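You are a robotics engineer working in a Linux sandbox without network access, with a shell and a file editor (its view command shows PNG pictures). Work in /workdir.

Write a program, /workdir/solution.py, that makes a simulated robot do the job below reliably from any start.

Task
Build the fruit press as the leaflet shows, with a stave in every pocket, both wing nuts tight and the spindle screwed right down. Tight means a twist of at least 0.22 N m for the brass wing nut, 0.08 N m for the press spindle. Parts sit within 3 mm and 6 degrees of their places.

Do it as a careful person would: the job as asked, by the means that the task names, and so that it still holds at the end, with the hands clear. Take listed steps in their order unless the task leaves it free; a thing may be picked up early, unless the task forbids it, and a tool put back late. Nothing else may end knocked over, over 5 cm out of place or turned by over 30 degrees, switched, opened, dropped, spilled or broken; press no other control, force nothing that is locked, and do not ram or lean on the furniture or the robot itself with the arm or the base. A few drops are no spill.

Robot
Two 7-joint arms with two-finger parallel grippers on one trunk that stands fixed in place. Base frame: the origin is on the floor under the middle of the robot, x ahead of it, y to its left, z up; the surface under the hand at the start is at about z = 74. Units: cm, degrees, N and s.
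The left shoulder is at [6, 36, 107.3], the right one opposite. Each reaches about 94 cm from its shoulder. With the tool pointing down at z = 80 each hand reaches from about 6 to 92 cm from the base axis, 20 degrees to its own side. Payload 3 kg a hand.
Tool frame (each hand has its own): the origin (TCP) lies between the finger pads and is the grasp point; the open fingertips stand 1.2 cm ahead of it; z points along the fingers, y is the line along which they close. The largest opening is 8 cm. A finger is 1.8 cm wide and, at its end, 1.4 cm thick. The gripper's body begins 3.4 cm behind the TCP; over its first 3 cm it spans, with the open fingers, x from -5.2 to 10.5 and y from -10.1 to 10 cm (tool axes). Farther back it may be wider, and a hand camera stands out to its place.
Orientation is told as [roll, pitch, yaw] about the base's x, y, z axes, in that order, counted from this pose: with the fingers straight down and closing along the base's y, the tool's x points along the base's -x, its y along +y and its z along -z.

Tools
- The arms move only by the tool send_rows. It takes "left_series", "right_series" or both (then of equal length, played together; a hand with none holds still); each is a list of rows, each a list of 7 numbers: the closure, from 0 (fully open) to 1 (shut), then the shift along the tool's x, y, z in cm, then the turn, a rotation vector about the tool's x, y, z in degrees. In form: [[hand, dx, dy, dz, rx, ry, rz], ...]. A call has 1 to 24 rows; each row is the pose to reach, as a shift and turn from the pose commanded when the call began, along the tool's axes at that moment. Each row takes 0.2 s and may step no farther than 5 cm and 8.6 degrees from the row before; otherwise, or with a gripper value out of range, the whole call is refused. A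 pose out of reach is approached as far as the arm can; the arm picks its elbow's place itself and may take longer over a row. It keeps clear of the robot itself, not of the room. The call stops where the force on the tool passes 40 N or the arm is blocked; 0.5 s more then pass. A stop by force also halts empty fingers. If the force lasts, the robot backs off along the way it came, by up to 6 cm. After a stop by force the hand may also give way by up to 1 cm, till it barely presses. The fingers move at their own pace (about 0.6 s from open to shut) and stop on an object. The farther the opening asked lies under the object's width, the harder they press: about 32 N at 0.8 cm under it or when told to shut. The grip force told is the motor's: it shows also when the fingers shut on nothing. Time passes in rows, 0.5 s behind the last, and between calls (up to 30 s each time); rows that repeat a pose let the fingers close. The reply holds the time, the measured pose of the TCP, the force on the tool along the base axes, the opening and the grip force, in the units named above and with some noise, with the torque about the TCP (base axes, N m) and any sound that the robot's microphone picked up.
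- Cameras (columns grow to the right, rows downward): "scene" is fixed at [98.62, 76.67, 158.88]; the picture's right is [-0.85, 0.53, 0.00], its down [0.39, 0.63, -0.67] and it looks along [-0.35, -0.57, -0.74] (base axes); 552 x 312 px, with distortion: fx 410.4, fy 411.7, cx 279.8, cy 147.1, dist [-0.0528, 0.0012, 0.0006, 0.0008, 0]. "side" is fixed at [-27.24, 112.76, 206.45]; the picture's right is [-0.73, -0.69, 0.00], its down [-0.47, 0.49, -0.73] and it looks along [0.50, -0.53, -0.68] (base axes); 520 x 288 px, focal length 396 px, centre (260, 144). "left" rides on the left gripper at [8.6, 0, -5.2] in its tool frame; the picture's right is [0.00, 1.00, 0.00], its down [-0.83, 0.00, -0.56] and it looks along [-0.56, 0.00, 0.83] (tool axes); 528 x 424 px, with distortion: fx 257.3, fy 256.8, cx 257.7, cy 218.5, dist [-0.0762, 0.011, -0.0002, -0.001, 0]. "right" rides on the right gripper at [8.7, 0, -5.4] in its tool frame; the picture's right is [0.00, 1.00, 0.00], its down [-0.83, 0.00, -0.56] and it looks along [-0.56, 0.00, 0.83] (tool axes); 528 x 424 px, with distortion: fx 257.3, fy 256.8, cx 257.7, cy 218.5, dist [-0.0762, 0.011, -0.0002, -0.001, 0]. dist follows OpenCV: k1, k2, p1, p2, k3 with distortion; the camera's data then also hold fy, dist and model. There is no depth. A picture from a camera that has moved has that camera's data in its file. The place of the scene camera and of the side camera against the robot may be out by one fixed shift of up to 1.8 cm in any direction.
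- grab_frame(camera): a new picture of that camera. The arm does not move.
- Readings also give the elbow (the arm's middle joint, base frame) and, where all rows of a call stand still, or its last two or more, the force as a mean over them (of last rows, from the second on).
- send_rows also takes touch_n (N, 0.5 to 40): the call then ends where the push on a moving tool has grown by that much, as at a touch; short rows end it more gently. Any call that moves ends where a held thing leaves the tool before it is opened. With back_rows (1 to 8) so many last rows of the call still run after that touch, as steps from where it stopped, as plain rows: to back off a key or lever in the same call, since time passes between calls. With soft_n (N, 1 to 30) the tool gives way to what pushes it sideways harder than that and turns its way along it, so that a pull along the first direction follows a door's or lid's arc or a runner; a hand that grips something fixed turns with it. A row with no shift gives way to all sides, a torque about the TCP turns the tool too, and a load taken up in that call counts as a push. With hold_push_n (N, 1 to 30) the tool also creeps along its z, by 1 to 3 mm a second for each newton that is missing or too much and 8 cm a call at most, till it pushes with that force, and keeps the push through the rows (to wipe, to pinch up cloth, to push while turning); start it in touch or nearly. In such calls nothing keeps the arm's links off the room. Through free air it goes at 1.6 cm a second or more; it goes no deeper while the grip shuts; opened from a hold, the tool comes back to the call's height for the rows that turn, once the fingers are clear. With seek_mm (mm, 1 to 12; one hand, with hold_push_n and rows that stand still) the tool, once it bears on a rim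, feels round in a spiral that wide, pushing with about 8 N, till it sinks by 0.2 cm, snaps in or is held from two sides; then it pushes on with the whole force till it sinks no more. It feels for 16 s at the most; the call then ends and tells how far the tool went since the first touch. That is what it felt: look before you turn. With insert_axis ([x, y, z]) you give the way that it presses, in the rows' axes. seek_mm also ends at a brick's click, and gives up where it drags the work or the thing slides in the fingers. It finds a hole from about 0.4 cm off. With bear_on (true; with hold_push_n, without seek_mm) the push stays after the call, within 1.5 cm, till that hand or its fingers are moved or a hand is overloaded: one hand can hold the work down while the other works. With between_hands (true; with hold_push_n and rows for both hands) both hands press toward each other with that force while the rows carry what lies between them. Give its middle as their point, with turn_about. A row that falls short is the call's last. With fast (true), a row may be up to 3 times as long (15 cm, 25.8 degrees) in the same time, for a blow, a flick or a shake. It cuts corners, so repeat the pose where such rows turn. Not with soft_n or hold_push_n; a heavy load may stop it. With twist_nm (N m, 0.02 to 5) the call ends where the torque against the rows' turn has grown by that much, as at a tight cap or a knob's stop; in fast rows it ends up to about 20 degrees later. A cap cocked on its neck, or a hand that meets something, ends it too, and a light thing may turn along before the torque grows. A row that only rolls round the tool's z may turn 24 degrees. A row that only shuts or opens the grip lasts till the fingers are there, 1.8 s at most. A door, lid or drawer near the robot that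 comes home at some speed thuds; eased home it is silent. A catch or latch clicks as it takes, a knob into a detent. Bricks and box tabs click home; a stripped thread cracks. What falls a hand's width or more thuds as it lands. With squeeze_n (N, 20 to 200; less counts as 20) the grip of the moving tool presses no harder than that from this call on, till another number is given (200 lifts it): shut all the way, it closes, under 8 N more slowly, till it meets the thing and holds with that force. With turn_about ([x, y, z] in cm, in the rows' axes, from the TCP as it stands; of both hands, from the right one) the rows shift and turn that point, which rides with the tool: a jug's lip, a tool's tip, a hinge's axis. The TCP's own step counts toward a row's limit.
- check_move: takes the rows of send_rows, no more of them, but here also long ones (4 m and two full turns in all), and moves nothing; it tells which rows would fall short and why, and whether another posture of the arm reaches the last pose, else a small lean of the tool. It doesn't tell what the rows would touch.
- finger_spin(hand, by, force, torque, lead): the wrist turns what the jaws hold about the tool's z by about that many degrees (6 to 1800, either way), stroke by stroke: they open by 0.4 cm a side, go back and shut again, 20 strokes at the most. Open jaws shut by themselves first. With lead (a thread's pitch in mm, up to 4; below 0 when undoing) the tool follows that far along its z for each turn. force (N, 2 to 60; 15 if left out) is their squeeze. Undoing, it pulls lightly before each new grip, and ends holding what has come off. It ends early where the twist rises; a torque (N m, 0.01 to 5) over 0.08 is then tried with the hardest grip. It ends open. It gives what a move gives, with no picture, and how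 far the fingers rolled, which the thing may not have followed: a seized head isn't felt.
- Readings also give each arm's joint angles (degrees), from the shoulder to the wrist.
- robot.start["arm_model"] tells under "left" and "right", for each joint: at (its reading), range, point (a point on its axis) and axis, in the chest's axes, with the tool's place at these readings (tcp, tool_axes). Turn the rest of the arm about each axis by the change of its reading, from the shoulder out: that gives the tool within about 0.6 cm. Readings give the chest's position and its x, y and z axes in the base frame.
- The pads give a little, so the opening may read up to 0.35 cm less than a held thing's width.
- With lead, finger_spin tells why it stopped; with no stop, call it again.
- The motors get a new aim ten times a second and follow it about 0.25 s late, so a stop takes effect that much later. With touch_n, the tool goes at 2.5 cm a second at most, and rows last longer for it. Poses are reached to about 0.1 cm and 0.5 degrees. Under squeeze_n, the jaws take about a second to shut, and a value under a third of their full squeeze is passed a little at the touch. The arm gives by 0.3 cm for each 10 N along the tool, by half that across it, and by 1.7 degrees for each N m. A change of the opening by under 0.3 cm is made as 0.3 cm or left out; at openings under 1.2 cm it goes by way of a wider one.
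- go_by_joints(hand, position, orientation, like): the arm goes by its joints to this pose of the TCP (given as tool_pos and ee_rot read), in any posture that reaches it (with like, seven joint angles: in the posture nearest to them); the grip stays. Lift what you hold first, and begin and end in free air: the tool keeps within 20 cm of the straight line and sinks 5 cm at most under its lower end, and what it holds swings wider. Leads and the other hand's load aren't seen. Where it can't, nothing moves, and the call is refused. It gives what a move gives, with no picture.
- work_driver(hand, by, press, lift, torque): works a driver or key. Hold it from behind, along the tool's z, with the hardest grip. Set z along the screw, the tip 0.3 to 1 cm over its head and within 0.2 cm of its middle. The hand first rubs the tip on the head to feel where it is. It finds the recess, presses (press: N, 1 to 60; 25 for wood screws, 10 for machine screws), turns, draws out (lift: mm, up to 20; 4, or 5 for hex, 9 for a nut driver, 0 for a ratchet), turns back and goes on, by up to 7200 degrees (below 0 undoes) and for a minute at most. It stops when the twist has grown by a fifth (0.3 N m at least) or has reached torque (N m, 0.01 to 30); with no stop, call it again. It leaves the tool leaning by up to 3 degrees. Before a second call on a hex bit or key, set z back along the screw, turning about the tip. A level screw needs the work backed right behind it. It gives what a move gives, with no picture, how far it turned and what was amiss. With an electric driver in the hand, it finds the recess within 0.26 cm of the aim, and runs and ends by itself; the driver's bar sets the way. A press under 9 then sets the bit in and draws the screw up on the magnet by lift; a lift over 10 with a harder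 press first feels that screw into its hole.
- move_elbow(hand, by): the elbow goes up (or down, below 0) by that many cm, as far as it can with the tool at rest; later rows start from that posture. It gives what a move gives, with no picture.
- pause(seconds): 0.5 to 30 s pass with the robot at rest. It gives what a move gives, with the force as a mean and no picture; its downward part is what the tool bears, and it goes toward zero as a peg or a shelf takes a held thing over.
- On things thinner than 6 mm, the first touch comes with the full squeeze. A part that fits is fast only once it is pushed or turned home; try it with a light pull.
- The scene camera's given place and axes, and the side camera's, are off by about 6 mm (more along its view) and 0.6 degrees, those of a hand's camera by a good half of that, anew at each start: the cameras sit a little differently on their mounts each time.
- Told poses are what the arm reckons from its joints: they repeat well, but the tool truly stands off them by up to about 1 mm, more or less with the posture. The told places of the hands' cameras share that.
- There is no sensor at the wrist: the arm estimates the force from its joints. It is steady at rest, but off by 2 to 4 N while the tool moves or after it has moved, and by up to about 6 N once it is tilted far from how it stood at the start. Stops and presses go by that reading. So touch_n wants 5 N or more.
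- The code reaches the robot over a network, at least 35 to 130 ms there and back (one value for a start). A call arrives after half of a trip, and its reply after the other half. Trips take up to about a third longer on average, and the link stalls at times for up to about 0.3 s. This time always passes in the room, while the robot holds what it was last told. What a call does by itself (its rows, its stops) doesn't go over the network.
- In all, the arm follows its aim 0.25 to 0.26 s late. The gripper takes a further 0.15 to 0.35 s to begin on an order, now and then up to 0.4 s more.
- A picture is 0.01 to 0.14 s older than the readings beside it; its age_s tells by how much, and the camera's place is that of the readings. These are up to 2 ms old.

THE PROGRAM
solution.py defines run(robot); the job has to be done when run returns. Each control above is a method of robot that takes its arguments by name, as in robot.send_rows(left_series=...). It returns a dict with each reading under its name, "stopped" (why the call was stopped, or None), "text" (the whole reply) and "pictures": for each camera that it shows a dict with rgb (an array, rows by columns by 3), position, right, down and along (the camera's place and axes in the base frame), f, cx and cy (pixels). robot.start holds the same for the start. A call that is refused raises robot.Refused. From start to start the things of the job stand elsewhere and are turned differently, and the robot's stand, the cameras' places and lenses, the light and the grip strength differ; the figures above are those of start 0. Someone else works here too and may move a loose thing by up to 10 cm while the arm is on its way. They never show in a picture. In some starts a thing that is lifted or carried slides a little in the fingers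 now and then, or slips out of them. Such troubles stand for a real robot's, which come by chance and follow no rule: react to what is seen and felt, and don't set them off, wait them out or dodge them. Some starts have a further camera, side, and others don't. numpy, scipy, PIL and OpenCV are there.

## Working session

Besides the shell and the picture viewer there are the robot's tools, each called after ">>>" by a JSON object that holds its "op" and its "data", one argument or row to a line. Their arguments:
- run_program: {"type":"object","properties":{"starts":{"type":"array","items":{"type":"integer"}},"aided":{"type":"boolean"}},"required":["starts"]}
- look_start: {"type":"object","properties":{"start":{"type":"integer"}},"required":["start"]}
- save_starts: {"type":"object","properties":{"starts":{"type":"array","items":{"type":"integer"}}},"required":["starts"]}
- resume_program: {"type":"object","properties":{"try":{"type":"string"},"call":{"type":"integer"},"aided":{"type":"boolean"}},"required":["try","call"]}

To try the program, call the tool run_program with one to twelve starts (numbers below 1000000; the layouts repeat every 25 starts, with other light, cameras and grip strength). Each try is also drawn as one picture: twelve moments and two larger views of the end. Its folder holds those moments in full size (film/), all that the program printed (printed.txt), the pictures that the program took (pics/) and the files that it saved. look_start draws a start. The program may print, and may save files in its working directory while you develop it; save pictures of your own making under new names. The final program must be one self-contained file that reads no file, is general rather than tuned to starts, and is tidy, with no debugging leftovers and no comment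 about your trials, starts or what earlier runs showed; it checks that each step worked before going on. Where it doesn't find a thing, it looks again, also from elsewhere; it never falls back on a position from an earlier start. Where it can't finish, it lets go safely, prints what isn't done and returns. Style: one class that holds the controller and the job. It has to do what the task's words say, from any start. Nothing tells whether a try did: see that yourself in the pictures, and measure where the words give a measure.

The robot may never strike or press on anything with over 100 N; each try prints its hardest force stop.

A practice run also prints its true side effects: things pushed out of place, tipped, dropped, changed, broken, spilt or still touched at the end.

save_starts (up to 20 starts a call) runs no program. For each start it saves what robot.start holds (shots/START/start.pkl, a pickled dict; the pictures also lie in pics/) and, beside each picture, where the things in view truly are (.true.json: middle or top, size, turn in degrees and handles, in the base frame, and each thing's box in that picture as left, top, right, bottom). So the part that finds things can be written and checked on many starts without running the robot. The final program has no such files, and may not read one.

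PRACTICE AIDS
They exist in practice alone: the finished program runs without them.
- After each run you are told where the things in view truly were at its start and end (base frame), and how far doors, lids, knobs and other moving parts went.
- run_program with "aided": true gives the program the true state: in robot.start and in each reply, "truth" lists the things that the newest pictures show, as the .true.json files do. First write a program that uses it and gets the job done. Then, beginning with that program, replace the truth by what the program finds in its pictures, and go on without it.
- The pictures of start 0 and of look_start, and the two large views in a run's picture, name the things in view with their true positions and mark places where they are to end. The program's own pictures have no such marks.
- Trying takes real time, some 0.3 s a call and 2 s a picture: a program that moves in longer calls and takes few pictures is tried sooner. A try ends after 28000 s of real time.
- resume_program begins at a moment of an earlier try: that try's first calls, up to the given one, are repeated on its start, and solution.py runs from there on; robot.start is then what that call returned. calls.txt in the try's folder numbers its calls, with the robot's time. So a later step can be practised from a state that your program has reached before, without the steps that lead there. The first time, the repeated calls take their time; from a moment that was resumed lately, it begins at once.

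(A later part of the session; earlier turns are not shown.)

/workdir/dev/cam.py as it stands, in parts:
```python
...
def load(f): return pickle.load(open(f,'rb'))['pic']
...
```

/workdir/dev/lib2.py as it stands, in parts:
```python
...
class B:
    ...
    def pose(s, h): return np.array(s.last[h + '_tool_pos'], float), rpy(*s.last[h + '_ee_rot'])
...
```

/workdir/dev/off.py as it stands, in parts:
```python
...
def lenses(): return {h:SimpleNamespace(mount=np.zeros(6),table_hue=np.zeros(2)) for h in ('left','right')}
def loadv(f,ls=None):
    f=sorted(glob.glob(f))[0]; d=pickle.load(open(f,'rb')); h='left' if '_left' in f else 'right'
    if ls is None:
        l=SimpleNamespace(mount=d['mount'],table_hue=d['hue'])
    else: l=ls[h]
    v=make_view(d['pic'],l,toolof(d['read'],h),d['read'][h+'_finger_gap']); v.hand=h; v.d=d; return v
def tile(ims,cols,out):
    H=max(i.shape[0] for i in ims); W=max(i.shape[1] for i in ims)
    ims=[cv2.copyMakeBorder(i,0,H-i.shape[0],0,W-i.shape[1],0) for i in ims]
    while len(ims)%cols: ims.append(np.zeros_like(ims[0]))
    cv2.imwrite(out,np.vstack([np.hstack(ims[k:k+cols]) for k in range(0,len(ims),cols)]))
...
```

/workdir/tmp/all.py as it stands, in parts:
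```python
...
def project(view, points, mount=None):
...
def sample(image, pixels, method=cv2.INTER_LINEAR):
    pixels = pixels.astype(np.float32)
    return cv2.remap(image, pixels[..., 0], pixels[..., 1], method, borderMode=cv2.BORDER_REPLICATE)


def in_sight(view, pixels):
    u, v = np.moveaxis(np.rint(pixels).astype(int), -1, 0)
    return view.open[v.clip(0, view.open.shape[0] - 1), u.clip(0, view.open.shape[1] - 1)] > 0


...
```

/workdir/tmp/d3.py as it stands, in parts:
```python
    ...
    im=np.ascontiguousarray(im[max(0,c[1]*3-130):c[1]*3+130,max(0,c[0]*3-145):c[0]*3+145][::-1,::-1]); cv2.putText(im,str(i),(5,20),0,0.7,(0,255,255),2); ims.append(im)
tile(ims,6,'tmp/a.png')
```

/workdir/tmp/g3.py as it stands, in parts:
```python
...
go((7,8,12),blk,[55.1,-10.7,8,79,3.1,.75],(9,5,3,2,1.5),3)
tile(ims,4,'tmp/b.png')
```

```bash
cd /workdir; cat src/7_handling.py src/8_job.py; cat dev/trace.py dev/x1.py dev/tw.py
```

```text
    # ------------------------------------------------------------ handling

    def plan(self, name, goals, grasps=None, pose=None):
        """The easiest way to take a thing from its pose to one of the goals, or None."""
        thing, terrain = self.things[name], self.terrain(name)
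        pose = thing.pose if pose is None else pose
        picks = [(grasp.cost + awkwardness(hand, pose @ grasp.tool, grasp.opening, terrain), hand, grasp)
                 for hand in SHOULDERS for grasp in grasps or grasps_of(thing.kind)]
        best = SimpleNamespace(cost=math.inf)
        for cost, hand, grasp in sorted(picks, key=lambda pick: pick[0]):
            if cost >= best.cost:
                break
            for goal in goals:
                total = cost + awkwardness(hand, goal @ grasp.tool, grasp.width + 0.7, terrain)
                if total < best.cost:
                    best = SimpleNamespace(cost=total, hand=hand, grasp=grasp, goal=goal)
        return best if best.cost < math.inf else None

    def take(self, name, plan):
        """Looks at the thing from just above its grasp, then grips it."""
        thing, hand, grasp = self.things[name], plan.hand, plan.grasp
        self.opening[hand] = 8.0
        self.travel(hand, raised(thing.pose @ grasp.tool, 6.5))
        if not self.measure(thing.carrier or name, [self.look(hand)]):
            thing.pose = None
            raise RuntimeError(f"the {name} is not where it was seen")
        tool = thing.pose @ grasp.tool
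        self.opening[hand] = grasp.opening
        self.move(hand, raised(tool, 3))
        if self.lower(hand, tool, 10, 0.5) > 0.3:
            self.move(hand, raised(tool, 7))
            raise RuntimeError(f"the hand met something above the {name}")
        self.settle(hand, tool, within=0.07)
        if abs(self.grip(hand, 0) - grasp.width + 0.1) > 0.35:
            self.grip(hand, grasp.opening)
            self.move(hand, raised(tool, 7))
            thing.pose = None
            raise RuntimeError(f"the fingers missed the {name}")
        hold = inverse(self.tool(hand)) @ thing.pose
        hold[1, 3] = inverse(grasp.tool)[1, 3]
        self.load, thing.carrier = SimpleNamespace(name=name, hand=hand, hold=hold, gap=self.gap(hand)), None
        self.move(hand, raised(tool, 2.5), 0.8)

    def let_go(self, rise=4.0):
        """Opens the fingers a little and takes the hand straight up."""
        load, self.load = self.load, None
        self.things[load.name].pose = self.tool(load.hand) @ load.hold
        self.grip(load.hand, load.gap + 0.8)
        self.move(load.hand, raised(self.aim[load.hand], rise), 1.5)

    def free_spots(self, name, hand):
        """Places on the table with room for a thing, the handiest first."""
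        thing, terrain = self.things[name], self.terrain(name)
        radius = np.hypot(*SOLIDS[thing.kind][:, :2].T).max()
        spots = np.array([(x, y) for x in np.arange(self.front + radius + 2, 90, 2.0) for y in range(-52, 53, 2)])
        room = terrain.distance[cells(spots)] - radius
        stretch = np.linalg.norm(spots - SHOULDERS[hand][:2], axis=1)
        cost = np.maximum(9 - room, 0) * 4 + np.maximum(stretch - 70, 0) * 4 + np.linalg.norm(spots - thing.pose[:2, 3], axis=1)
        order = np.argsort(cost)
        return spots[order][(room[order] > 1.5) & (stretch[order] < 78)]

    def set_down(self, goal):
        """Puts the load on the table."""
        hand = self.load.hand
        self.travel(hand, raised(goal @ inverse(self.load.hold), 2.0))
        self.lower(hand, raised(goal @ inverse(self.load.hold), -0.8), 6)
        name = self.load.name
        self.let_go()
        self.things[name].pose = goal

    def fetch(self, name, goals):
        """Takes a thing so that it can be brought to one of the goals, and returns that goal.

        Where no such hold can be had, it first moves the thing to a better place.
        """
        plan = self.plan(name, goals)
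        if plan is None:
            self.bring_near(name, goals)
            plan = self.plan(name, goals)
        if plan is None:
            raise RuntimeError(f"the {name} can't be reached")
        self.take(name, plan)
        return plan.goal

    def bring_near(self, name, goals):
        thing = self.things[name]
        hand = min(SHOULDERS, key=lambda side: np.linalg.norm(thing.pose[:3, 3] - SHOULDERS[side]))
        for x, y in self.free_spots(name, hand)[:60:4]:
            for turn in (0, 45, -45, 90):
                spot = upright(x, y, TABLE, yaw_of(thing.pose) + turn)
                plan = self.plan(name, [spot])
                if plan and self.plan(name, goals, pose=spot):
                    self.take(name, plan)
                    return self.set_down(spot)
        raise RuntimeError(f"the {name} can't be reached")

    def present(self, seat, height, aside=(0, 0, 0)):
        """Brings the load above its seat in the pan's frame, and measures both the load and the pan from there."""
        hand = self.load.hand
        tool = raised(self.things["pan"].pose @ frame(aside) @ seat @ inverse(self.load.hold), height)
        outward = heading(yaw_of(tool) + 180)
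        beyond = (transform(tool, CAMERA) - self.things["pan"].pose[:3, 3]) @ outward
        self.travel(hand, frame(outward * max(0.0, 7 - beyond)) @ tool)
        view = self.look(hand)
        if not self.measure_load(view):
            raise RuntimeError(f"the {self.load.name} is not seen in the fingers")
        if not self.fit_pan([view]):
            raise RuntimeError("the pan is not where it was seen")

    def insert(self, goal, depth, force):
        """Lowers the load into a close fit of that depth; tells whether it went in, and draws it back if not."""
        hand, tool = self.load.hand, goal @ inverse(self.load.hold)
        self.travel(hand, raised(tool, depth + 2.0))
        self.settle(hand, raised(tool, depth + 0.3), self.load.hold[2, 3])
        left = self.lower(hand, raised(tool, -0.3), force) - 0.3
        if left > min(0.6, depth / 2):
            self.move(hand, raised(self.aim[hand], max(0.0, depth - left) + 1.0), 0.5, free=False)
        return left <= min(0.6, depth / 2)

    # ------------------------------------------------------------ the job

    def workplace(self):
        """The easiest slide of the pan to where the left hand reaches every pocket and the right hand both posts."""
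        pan, others = self.things["pan"].pose, self.terrain("pan")
        outline = SOLIDS["pan"][SOLIDS["pan"][:, 2] == 0][::6]

        def room(pose):
            return others.distance[cells(transform(pose, outline))].min()

        def cost(pose):
            posts = transform(pose, [(POST, 0, 0), (-POST, 0, 0)])
            right = np.linalg.norm((posts - SHOULDERS["right"])[:, :2], axis=1).max()
            left = np.linalg.norm((pose[:3, 3] - SHOULDERS["left"])[:2]) + POCKET_RADIUS
            edge = transform(pose, outline)[:, 0].min() - self.front
            if max(right, left) > 78.5 or edge < 0.5:
                return math.inf
            return (0.4 * max(0, right - 73) ** 2 + 0.4 * max(0, left - 73) ** 2 + 0.5 * max(0, 6 - room(pose)) ** 2 + max(0, 3 - edge) ** 2
                    + 0.25 * apart(pose, pan) + abs(wrapped(yaw_of(pose) - yaw_of(pan))) / 20)

        poses = [nudged(pan, np.r_[dx, dy, 0, 0, 0, turn]) for dx in range(-26, 5, 2) for dy in range(-16, 13, 2) for turn in range(-90, 91, 15)]
        costs = np.array([cost(pose) for pose in poses])
        if cost(pan) < costs.min() + 2:
            return None
        with_pan = self.terrain()
        for k in np.argsort(costs)[:min(300, np.isfinite(costs).sum())]:
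            way = [between(pan, poses[k], share) for share in np.linspace(0, 1, 16)]
            if min(room(pose) for pose in way) < min(1.5, room(pan) - 0.2):
                continue
            holds = [(grasp.cost + awkwardness(hand, pan @ grasp.tool, grasp.opening, with_pan)
                      + max(awkwardness(hand, pose @ grasp.tool, grasp.opening, others) for pose in way[::3]), hand, grasp)
                     for hand in SHOULDERS for grasp in grasps_of("pan")]
            effort, hand, grasp = min(holds, key=lambda hold: hold[0])
            if effort < math.inf:
                return SimpleNamespace(hand=hand, grasp=grasp, goal=poses[k])
        raise RuntimeError("there is no place for the pan that both hands reach")

    def place_pan(self):
        """Slides the pan with the fingers spread in its well, taking most of its weight off the table."""
        plan = self.workplace()
        if plan is None:
            return
        hand, grasp, pan = plan.hand, plan.grasp, self.things["pan"]
        self.opening[hand] = 8.0
        self.travel(hand, raised(pan.pose @ grasp.tool, 13))
        if not self.fit_pan([self.look(hand)], (0.3, 0.3, 0.7, 0.3, 0.3, 0.3)):
            raise RuntimeError("the pan is not where it was seen")
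        self.opening[hand] = grasp.opening
        self.settle(hand, raised(pan.pose @ grasp.tool, 3))
        if self.lower(hand, pan.pose @ grasp.tool, 10, 0.5) > 0.3:
            raise RuntimeError("the hand met something above the pan")
        self.grip(hand, 8.0)
        self.move(hand, raised(self.aim[hand], 0.6), 0.3, free=False)
        steps = math.ceil(max(apart(pan.pose, plan.goal) / 0.8, abs(wrapped(yaw_of(plan.goal) - yaw_of(pan.pose))) / 3))
        hold = inverse(pan.pose) @ self.aim[hand]
        self.follow(hand, [between(pan.pose, plan.goal, k / steps) @ hold for k in range(1, steps + 1)], free=False)
        self.move(hand, raised(self.aim[hand], -0.6), 0.3, free=False)
        moved = self.tool(hand) @ inverse(grasp.tool)
        self.shift("pan", upright(*moved[:2, 3], TABLE, yaw_of(moved)))
        self.grip(hand, grasp.opening)
        self.move(hand, raised(self.aim[hand], 5))

    def seats(self, height, yaws):
        return [self.things["pan"].pose @ upright(z=height, yaw=yaw) for yaw in yaws]

    def fit_part(self, name, goals, height, depth, aside=(0, 0, 0), force=8):
        """Fetches a part, lowers it into one of the goals and lets go; where it lands on a rim, it tries a little aside."""
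        seat = inverse(self.things["pan"].pose) @ self.fetch(name, goals)
        for x, y in ((0, 0), (0, 0), (1, 0), (-1, 0), (0, 1), (0, -1), (1, 1), (-1, -1), (1, -1), (-1, 1), (2, 0), (-2, 0)):
            self.present(seat, height, aside)
            if self.insert(self.things["pan"].pose @ seat @ upright(0.12 * x, 0.12 * y), depth, force):
                self.let_go()
                return self.note(name, self.things[name].kind, self.things["pan"].pose @ seat, "pan")
        raise RuntimeError(f"the {name} does not go in")

    def fit_drain(self):
        self.fit_part("drain", self.seats(PAN_FLOOR, range(0, 360, 15)), 5.0, PAN_RIM - PAN_FLOOR)

    def fit_stave(self, name, pocket):
        seat = self.things["pan"].pose @ POCKETS[pocket]
        self.fit_part(name, [seat, seat @ upright(yaw=180)], 14.0, PAN_RIM - PAN_FLOOR, 3 * heading(15 + 30 * pocket))

    def fit_hoop(self):
        self.fit_part("hoop", self.seats(HOOP_SEAT, (90, -90)), 7.0, HOOP_LIP)

    def fit_plate(self):
        self.fit_part("plate", self.seats(PAN_FLOOR + DRAIN_TOP, range(0, 360, 15)), 12.0, 7.0)

    def fit_beam(self):
        self.fit_part("beam", self.seats(POST_SHOULDER, (0, 180)), 6.0, POST_TIP - POST_SHOULDER, (0, -8, 0), 12)

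# ======== dev only: tracing
import pickle as _pk, time as _time, traceback as _tb
np.set_printoptions(precision=2,suppress=True,linewidth=170)
def _x(p): return None if p is None else np.r_[p[:3,3],yaw_of(p),lean_of(p)].round(2)
_N=[0]; _C=[0]
class _Rob:
    def __init__(s,r): s._r=r; s.start=r.start; s.Refused=r.Refused; s.pic=None; s.truth=None
    def __getattr__(s,n):
        f=getattr(s._r,n)
        def g(**k):
            o=f(**k); _C[0]+=1
            if n=='grab_frame': s.pic=o['pictures'][k['camera']]; s.truth=o.get('truth')
            ex=[x for x in o['text'].split('\n') if not x.startswith(('left_','right_','clock','chest','left joints','right joints','stops so far'))]
            if n not in('grab_frame','check_move') and ex and not('touch_n' in k and len(ex)==1 and 'as much as was asked' in ex[0]): print('      !!',_C[0],n,[e[:260] for e in ex])
            return o
        return g
def _wrap(name,fmt):
    f=getattr(PressBuilder,name,None)
    if f is None: return
    def g(s,*a,**k):
        r=f(s,*a,**k); print(fmt(s,r,*a,**k)); return r
    setattr(PressBuilder,name,g)
_look=PressBuilder.look
def _lk(s,hand):
    v=_look(s,hand); _N[0]+=1
    _pk.dump({'pic':s.robot.pic,'read':{k:x for k,x in s.reading.items() if k!='pictures'},'truth':s.robot.truth,'mount':s.lens[hand].mount,'hue':s.lens[hand].table_hue,'things':s.things,'load':s.load,'front':s.front},open(f'v{_N[0]:03d}_{hand}.pkl','wb'))
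    return v
PressBuilder.look=_lk
_fit=fit
def fit(*a,**k):
    r=_fit(*a,**k); print(f'     v{_N[0]} fit share {r[1]:.2f} moved',r[0][:3,3]-a[2][:3,3],rotvec(r[0]@inverse(a[2])),'' if r[2] is None else r[2]); return r
def _st(s,h): l=s.reading; return f"c{_C[0]} t{l['clock']} {h[0]} {_x(s.tool(h))} F{l.get(h+'_mean force',l[h+'_contact_force'])} M{l[h+'_torque']} gap {l[h+'_finger_gap']}"
_wrap('lower',lambda s,r,h,p,*a,**k:f"    lower left {r:.2f} err {s.tool(h)[:2,3]-p[:2,3]} {rotvec(s.tool(h)@inverse(p))} "+_st(s,h)+(' stop' if s.reading['stopped'] else ''))
_wrap('take',lambda s,r,n,p:f"  took {n} cost {p.cost:.1f} at {_x(s.things[n].pose)} "+_st(s,p.hand))
_wrap('measure_load',lambda s,r,v:f"    hold {s.load.hold[:3,3]} {rotvec(s.load.hold@frame(axes=TOOL_DOWN))}")
_wrap('fit_pan',lambda s,r,*a:f"    pan {r} {_x(s.things['pan'].pose)}")
def _save(b,tag): _pk.dump({k:v for k,v in b.__dict__.items() if k not in('robot','reading')},open(f'state_{tag}.pkl','wb')); print('== STATE',tag,'after call',_C[0])
def _truth(b,w=''):
    for t in b.robot.grab_frame(camera='scene').get('truth') or []:
        if w in t['name']: print('   T',t['name'],t['centre'],t['yaw'],t['tilt'],t['foot_top_z'])
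def _load(robot,path):
    b=PressBuilder(_Rob(robot)); b.__dict__.update(_pk.load(open(path,'rb')))
    for t in b.things.values():
        if not hasattr(t,'carrier'): t.carrier='pan' if t.fitted else 'rack' if t.kind=='stave' else None
    return b
def run(robot):
    b=PressBuilder(_Rob(robot)); views=b.overview(); b.recognise(views)
    for n,t in b.things.items():
        if t.kind!='stave': print(n,_x(t.pose))
    b.place_pan(); print(_x(b.things['pan'].pose)); 
    b.calibrate('right'); b.calibrate('left'); pan=b.things['pan'].pose; b.recognise(views); b.things['pan'].pose=pan; _save(b,'cal')
    b.fit_drain(); _save(b,'drain')
    for k in range(12): b.fit_stave(f'stave {k+1}',(k+6)%12)
    _save(b,'staves'); b.park('left'); _truth(b)
def twist(b,h,angle,step,**o):
    n=math.ceil(abs(angle)/step); rows=[[1-b.opening[h]/8,0,0,0,0,0,angle*k/n] for k in range(1,n+1)]; t0=b.tool(h)
    b.reading=b.robot.send_rows(**{h+'_series':rows},**o)
    if b.reading['stopped']: b.aim[h]=b.tool(h)
    else: b.aim[h]=b.aim[h]@frame(axes=rotation((0,0,angle)))
    if 'hold_push_n' in o: b.aim[h][2,3]=b.tool(h)[2,3]
    print('   twist',angle,'roll %.0f'%wrist_of(h,b.tool(h))[1],_st(b,h),'STOP' if b.reading['stopped'] else '')
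```

View /workdir/start0/pics/000_scene.png

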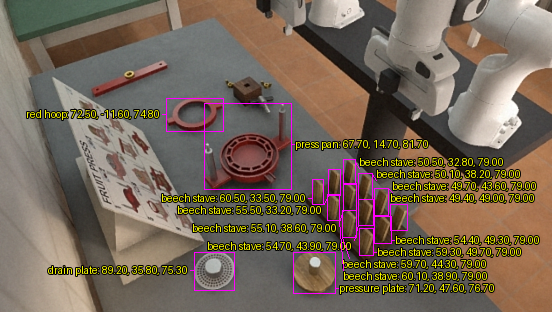

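```bash
cd /workdir; cat dev/x2.py dev/off.py tmp/vw.py tmp/sub.py tmp/d2.py tmp/p1.py tmp/dim.py; ls tmp | head -100; ls runs/021_start0 runs/009_start0 runs/006_start1
```

```text
def run(robot):
    b=_load(robot,'/workdir/runs/019_start0/state_seated.pkl'); _C[0]=420; h='right'; b.aim[h]=b.tool(h)
    def height(vs):
        p0=upright(*b.tool(h)[:2,3],88.7,yaw_of(b.tool(h))+8); p,sh,_=_fit(vs,lambda e:edges_of('nut',e),p0,(.1,.1,.4,0,0,10),(12,9,7,5,3,2)); print('  NUT',_x(p),'%.2f'%sh,'lag %.0f'%wrapped(yaw_of(p)-yaw_of(b.tool(h)),180))
    for k in range(10):
        b.grip(h,4.4); v=b.look(h); twist(b,h,-180,23); height([v,b.look(h)]); b.grip(h,0); _save(b,f's{k}')
        twist(b,h,180,10,twist_nm=0.33)
        if b.reading['stopped']: break
    for k in range(8):
        m0=b.reading[h+'_torque'][2]; g=b.gap(h)
        b.reading=b.robot.pause(seconds=0.5); m1=b.reading[h+'_torque'][2]; b.grip(h,4.4); m2=b.reading[h+'_torque'][2]
        print(f'gap {g} M {m0} {m1} open {m2} d {m1-m2:.2f}'); height([b.look(h)])
        b.grip(h,0); print('   closed',b.gap(h),b.reading[h+'_torque'][2]); twist(b,h,6,2)
    b.grip(h,4.4); print('end')
# offline helpers
import glob,pickle,json,sys,time
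import os
_src=''.join(open(_f).read() for _f in sorted(glob.glob('/workdir/src/[0-9]*.py'))); _fn=f'/workdir/tmp/all.py'; open(_fn,'w').write(_src); exec(compile(_src,_fn,'exec'))
np.set_printoptions(precision=3,suppress=True,linewidth=170)
def toolof(r,h): return frame(r[h+'_tool_pos'],Rotation.from_euler('xyz',r[h+'_ee_rot'],degrees=True).as_matrix()@TOOL_DOWN)
def lenses(): return {h:SimpleNamespace(mount=np.zeros(6),table_hue=np.zeros(2)) for h in ('left','right')}
def loadv(f,ls=None):
    f=sorted(glob.glob(f))[0]; d=pickle.load(open(f,'rb')); h='left' if '_left' in f else 'right'
    if ls is None:
        l=SimpleNamespace(mount=d['mount'],table_hue=d['hue'])
    else: l=ls[h]
    v=make_view(d['pic'],l,toolof(d['read'],h),d['read'][h+'_finger_gap']); v.hand=h; v.d=d; return v
def tile(ims,cols,out):
    H=max(i.shape[0] for i in ims); W=max(i.shape[1] for i in ims)
    ims=[cv2.copyMakeBorder(i,0,H-i.shape[0],0,W-i.shape[1],0) for i in ims]
    while len(ims)%cols: ims.append(np.zeros_like(ims[0]))
    cv2.imwrite(out,np.vstack([np.hstack(ims[k:k+cols]) for k in range(0,len(ims),cols)]))
def draw(v,shape,pose,sc=3,pad=25,hidden=None):
    im=cv2.resize(v.rgb[:,:,::-1].astype(np.uint8),None,fx=sc,fy=sc,interpolation=cv2.INTER_CUBIC); U=[]; eye=camera_pose(v)[:3,3]
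    for E,ch in shape(transform(inverse(pose),eye)):
        P=transform(pose,E[:,:3]); px=project(v,P); ok=in_sight(v,px)
        if hidden: ok&=~hidden(P,eye)
        uv=(px+0.5)*sc-0.5; U.append(uv[ok])
        for u,o in zip(uv,ok): cv2.circle(im,(int(round(u[0])),int(round(u[1]))),1,(0,255,0) if o else (255,0,0),-1)
    U=np.vstack(U)
    if not len(U): return im[:50,:50]
    lo=np.maximum(U.min(0)-pad,0).astype(int); hi=(U.max(0)+pad).astype(int)
    return im[lo[1]:hi[1],lo[0]:hi[0]]
def xyz(p): return np.r_[p[:3,3],yaw_of(p),lean_of(p)].round(2)
exec(open('/workdir/dev/off.py').read())
def builder(v):
    b=PressBuilder.__new__(PressBuilder); d=v.d; b.things=d['things']; b.load=d['load']; b.reading=d['read']; b.front=d.get('front'); b.lens={'left':v.lens,'right':v.lens}; return b
def marks(v,shape,pose,cover=None,reach=2,sc=2,im=None):
    if im is None: im=cv2.resize(v.rgb[:,:,::-1].astype(np.uint8),None,fx=sc,fy=sc,interpolation=cv2.INTER_CUBIC)
    eye=camera_pose(v)[:3,3]; depth=None if cover is None else depth_map(v,cover)
    for E,ch in shape(transform(inverse(pose),eye)):
        W=placed(pose,E); px=project(v,W[:,:3]); ok=in_sight(v,px)
        if depth is not None: ok&=np.linalg.norm(W[:,:3]-v.told[:3,3],axis=1)<depth[patches(v,W[:,:3])]+1.8
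        if not len(W): continue
        q,n,g=find_edges(v,W,ch,reach,None); good=g&(abs(((q-px)*n).sum(1))<1)
        for u,o,k in zip((px+.5)*sc-.5,ok,good): cv2.circle(im,(int(round(u[0])),int(round(u[1]))),2 if o else 1,((0,255,0) if k else (0,255,255)) if o else (255,0,0),-1)
    return im
def sub(p,a,b,n=1):
    p='/workdir/src/'+[f for f in __import__('os').listdir('/workdir/src') if f.startswith(str(p))][0] if isinstance(p,int) else p
    s=open(p).read(); assert a in s,(p,a); open(p,'w').write(s.replace(a,b) if n==0 else s.replace(a,b,n))
def cut(p,a,b,new):
    p='/workdir/src/'+[f for f in __import__('os').listdir('/workdir/src') if f.startswith(str(p))][0] if isinstance(p,int) else p
    s=open(p).read(); i=s.index(a); j=s.index(b,i+1) if b else len(s); open(p,'w').write(s[:i]+new+s[j:])
exec(open('dev/off.py').read())
def scene(i):
    ls=lenses(); vs=[loadv(f,ls) for f in sorted(glob.glob(f'runs/00[67]_start{i}/v*.pkl'))]
    for h in ls:
        hs=[]
        for v in vs:
            if v.hand!=h: continue
            P=np.array([(x,y,74) for x in range(60,85) for y in range(-55,55,2)],float); px=project(v,P); ok=in_sight(v,px)
            hs.append(sample(hues(v)[0],px[ok][None])[0])
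        ls[h].table_hue=np.median(np.vstack(hs),0)
    return vs
for i in map(int,sys.argv[1:]):
    vs=scene(i); front=table_front(vs); out=f'{i:2d} front {front} '; things={}
    reg=(front+1,103,-72,68)
    for k,room in (('pan',0),('leaflet',0),('beam',1),('hoop',4),('rack',5),('plate',3),('block',2.5),('drain',3.5),('nut',1),('lying spindle',0.1),('standing spindle',0)):
        T=terrain_of([t for t in things.values() if not('spindle' in k and t.kind=='spindle') and not(k[0]=='s' and t.kind=='block')])
        al=lambda p:T.distance[cells(p)]>=max(room,.01)
        if k=='leaflet': m=detect(vs,k,(things['pan'].pose[0,3]+8,115,-30,45),2,yaws=np.arange(-20,21,2))
        else: m=detect(vs,k,reg,3 if k=='nut' else 2,al)
        out+=f"{k[:5]} "+'/'.join(f'{s*100:.0f}' for s,_ in m)+' '
        for j in range(2 if k=='nut' else 1):
            things[k+('2' if j else '')]=SimpleNamespace(kind=k.split()[-1],pose=m[j][1]@(SPINDLE_LYING if k[:2]=='ly' else np.eye(4)),score=m[j][0])
        if k=='rack':
            for j,s in enumerate(SLOTS): things[f'stave{j}']=SimpleNamespace(kind='stave',pose=m[0][1]@s,score=1)
    print(out,flush=True); pickle.dump((front,things),open(f'tmp/det{i}.pkl','wb'))
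    xs=np.arange(112,32,-.3); ys=np.arange(70,-72,-.3); X=np.stack([*np.meshgrid(xs,ys,indexing='ij'),np.full((len(xs),len(ys)),75.2)],-1)
    tot=0;W=1e-12
    for v in vs:
        px=project(v,X); w=in_sight(v,px)/((X-v.told[:3,3])**2).sum(-1)**2; tot=tot+w[...,None]*sample(v.rgb,px); W=W+w
    im=np.ascontiguousarray((tot/W[...,None])[:,:,::-1].astype(np.uint8))
    for n,t in things.items():
        if t.kind=='stave': continue
        P=transform(t.pose,SOLIDS[t.kind]); M=np.zeros(im.shape[:2],np.uint8); M[np.clip(np.rint((112-P[:,0])/.3).astype(int),0,len(xs)-1),np.clip(np.rint((70-P[:,1])/.3).astype(int),0,len(ys)-1)]=1
        if n[:5]=='stand' and t.score<.55: continue
        cv2.drawContours(im,cv2.findContours(cv2.dilate(M,np.ones((3,3))),cv2.RETR_EXTERNAL,cv2.CHAIN_APPROX_NONE)[0],-1,(0,255,0) if t.kind!='spindle' else (255,0,255),1)
    im[int((112-front)/.3)]=(255,255,0); cv2.putText(im,str(i),(5,20),0,0.7,(0,255,255),2); cv2.imwrite(f'tmp/sc{i}.png',im)
exec(open('dev/off.py').read())
for i in map(int,sys.argv[1:]):
    b=PressBuilder(SimpleNamespace(start=pickle.load(open(f'shots/{i}/start.pkl','rb'))))
    vs=[loadv(f,b.lens) for f in sorted(glob.glob(f'runs/00[67]_start{i}/v*.pkl'))]
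    for h in b.lens: b.lens[h].table_hue=table_hue([v for v in vs if v.hand==h])
    b.recognise(vs); t=time.time(); pan=b.things['pan'].pose
    try: p=b.workplace()
    except RuntimeError as e: print(i,e); continue
    o=f'{i:2d} {xyz(pan)[[0,1,3]]} '
    if p: o+=f'{p.hand[0]} pitch {lean_of(p.grasp.tool):.0f} d {(p.goal-pan)[:2,3]} turn {wrapped(yaw_of(p.goal)-yaw_of(pan)):.0f} '; pan=b.things['pan'].pose=p.goal
    o+=f"R {max(np.linalg.norm((transform(pan,(s*11,0,0))-SHOULDERS['right'])[:2]) for s in (1,-1)):.0f} L {np.linalg.norm((pan[:3,3]-SHOULDERS['left'])[:2])+5.25:.0f} |"
    def show(n,goals):
        p=b.plan(n,goals)
        b.things[n].pose=goals[0]
        return f' {n[:5]} '+(f'{p.hand[0]}{lean_of(p.grasp.tool):.0f}:{p.cost:.1f}' if p else 'NONE')
    o+=show('drain',b.seats(3,range(0,360,15)))
    bad=[k for k in range(12) if 'NONE' in show(f'stave {k+1}',[pan@POCKETS[(k+6)%12],pan@POCKETS[(k+6)%12]@upright(yaw=180)])]; o+=f' bad{bad}' if bad else ''
    o+=show('hoop',b.seats(10.7,(90,270)))+show('plate',b.seats(5.6,range(0,360,15)))+show('beam',b.seats(13.2,(0,180)))
    for n,s in (('first nut',1),('second nut',-1)): o+=show(n,[pan@upright(s*11,0,15.3,y) for y in range(0,360,30)])
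    print(o,round(time.time()-t,1),flush=True)
exec(open('/workdir/dev/off.py').read())
from scipy.optimize import least_squares
def dims(items,shape,p0,spread,reaches=(6,4,3,2,2)):
    """items: (views,pose); shape(eye,params)"""
    p=np.array(p0,float); D=np.zeros((len(items),6)); sp=np.array(spread,float); fr=np.flatnonzero(sp)
    for reach in reaches:
        obs=[]
        for i,(views,pose) in enumerate(items):
            now=nudged(pose,D[i])
            for v in views:
                eye=transform(inverse(now),camera_pose(v)[:3,3])
                for j,(E,ch,keep) in enumerate(shape(eye,p)):
                    W=placed(now,E); px,n,g=find_edges(v,W,ch,reach,None); ok=keep&g&in_sight(v,project(v,W[:,:3])); obs.append((i,v,eye,j,ok,px,n,(keep&in_sight(v,project(v,W[:,:3]))).sum()))
        def res(x,split=False):
            q=x[:len(p)]; d=np.zeros_like(D); d[:,fr]=x[len(p):].reshape(len(items),-1)
            r=[((project(v,transform(nudged(items[i][1],d[i]),shape(eye,q)[j][0][:,:3]))-px)*n).sum(1)[ok] for i,v,eye,j,ok,px,n,_ in obs]
            return r if split else np.concatenate(r+[(d[:,fr]/sp[fr]).ravel()*.3,(q-p0)*.5])
        x=least_squares(res,np.r_[p,D[:,fr].ravel()],loss='cauchy',f_scale=reach/4).x; p=x[:len(p)]; D[:,fr]=x[len(p):].reshape(len(items),-1)
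    r=res(x,True)
    for j in sorted({o[3] for o in obs}):
        a=np.concatenate([q for q,o in zip(r,obs) if o[3]==j]); print(' set',j,'n',sum(o[7] for o in obs if o[3]==j),'inl',(abs(a)<1).sum(),'med',np.median(abs(a)).round(2) if len(a) else None)
    print('params',p); return p,[nudged(it[1],d) for it,d in zip(items,D)]
def face(E,eye,s=1): return s*((eye-E[:,:3])*E[:,6:]).sum(1)>0
a.png
all.py
b.png
c.png
c1.py
c2.py
c3.py
c4.py
d1.py
d2.py
d3.py
det1.pkl
det10.pkl
det11.pkl
det12.pkl
det13.pkl
det14.pkl
det15.pkl
det16.pkl
det17.pkl
det18.pkl
det19.pkl
det2.pkl
det20.pkl
det21.pkl
det22.pkl
det23.pkl
det24.pkl
det3.pkl
det4.pkl
det5.pkl
det6.pkl
det7.pkl
det8.pkl
det9.pkl
dim.py
g1.py
g2.py
g3.py
g4.py
g5.py
m0.png
m1.py
m18.png
m2.py
m3.py
m9.png
mont.py
o.png
o1
o2
p1.py
sc1.png
sc10.png
sc11.png
sc12.png
sc13.png
sc14.png
sc15.png
sc16.png
sc17.png
sc18.png
sc19.png
sc2.png
sc20.png
sc21.png
sc22.png
sc23.png
sc24.png
sc3.png
sc4.png
sc5.png
sc6.png
sc7.png
sc8.png
sc9.png
sub.py
top.py
up.py
vw.py
runs/006_start1:
calls.txt
film
film.png
pics
printed.txt
solution.py
v001_left_s.pkl
v002_right_s.pkl
v003_left_s.pkl
v004_right_s.pkl

runs/009_start0:
calls.txt
film
film.png
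pics
printed.txt
solution.py
v001_right_pan.pkl
v002_right_pan.pkl
v003_right_pan.pkl
v004_right_pan.pkl
v005_right_pan.pkl
v006_right_pan.pkl
v007_right_spindle.pkl
v008_right_spindle.pkl
v009_right_spindle.pkl
v010_right_spindle.pkl
v011_right_nut.pkl
v012_right_nut.pkl
v013_right_nut.pkl
v014_right_nut.pkl
v015_right_hoop.pkl
v016_right_hoop.pkl
v017_right_hoop.pkl
v018_right_beam.pkl
v019_right_beam.pkl
v020_right_beam.pkl
v021_right_beam.pkl
v022_left_well.pkl
v023_left_spread.pkl
v024_left_dragged.pkl
v025_left_turned.pkl
v026_left_done.pkl

runs/021_start0:
calls.txt
film
film.png
pics
printed.txt
solution.py
state_s0.pkl
state_s1.pkl
state_s2.pkl
state_s3.pkl
state_s4.pkl
state_s5.pkl
v001_right.pkl
v002_right.pkl
v003_right.pkl
v004_right.pkl
v005_right.pkl
v006_right.pkl
v007_right.pkl
v008_right.pkl
v009_right.pkl
v010_right.pkl
v011_right.pkl
v012_right.pkl
v013_right.pkl
v014_right.pkl
v015_right.pkl
v016_right.pkl
v017_right.pkl
v018_right.pkl
v019_right.pkl
v020_right.pkl
```

```bash
cd /workdir; cat > tmp/a1.py <<'E'
exec(open('dev/off.py').read())
ims=[]
for f in sorted(glob.glob('runs/009_start0/v00[789]*.pkl'))+glob.glob('runs/009_start0/v010*.pkl'):
    d=pickle.load(open(f,'rb')); ims.append(np.ascontiguousarray(d['pic']['rgb'][::-1,::-1,::-1]))
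tile(ims,2,'tmp/a.png')
ims=[]
for i in range(1,25):
    front,th=pickle.load(open(f'tmp/det{i}.pkl','rb'))
    ls=lenses(); vs=[loadv(f,ls) for f in sorted(glob.glob(f'runs/00[67]_start{i}/v*.pkl'))]
    c=th['block'].pose[:3,3]
    xs=np.arange(c[0]+16,c[0]-16,-.15); ys=np.arange(c[1]+18,c[1]-18,-.15); X=np.stack([*np.meshgrid(xs,ys,indexing='ij'),np.full((len(xs),len(ys)),75.2)],-1)
    tot=0;W=1e-12
    for v in vs:
        px=project(v,X); w=in_sight(v,px)/((X-v.told[:3,3])**2).sum(-1)**8*1e24; tot=tot+w[...,None]*sample(v.rgb,px); W=W+w
    im=np.ascontiguousarray((tot/W[...,None])[:,:,::-1].astype(np.uint8)); cv2.putText(im,f'{i} {c[0]:.0f},{c[1]:.0f}',(5,20),0,0.6,(0,255,255),2); ims.append(im)
tile(ims,6,'tmp/b.png')
E
python3 tmp/a1.py
```

```text
(no output)
```

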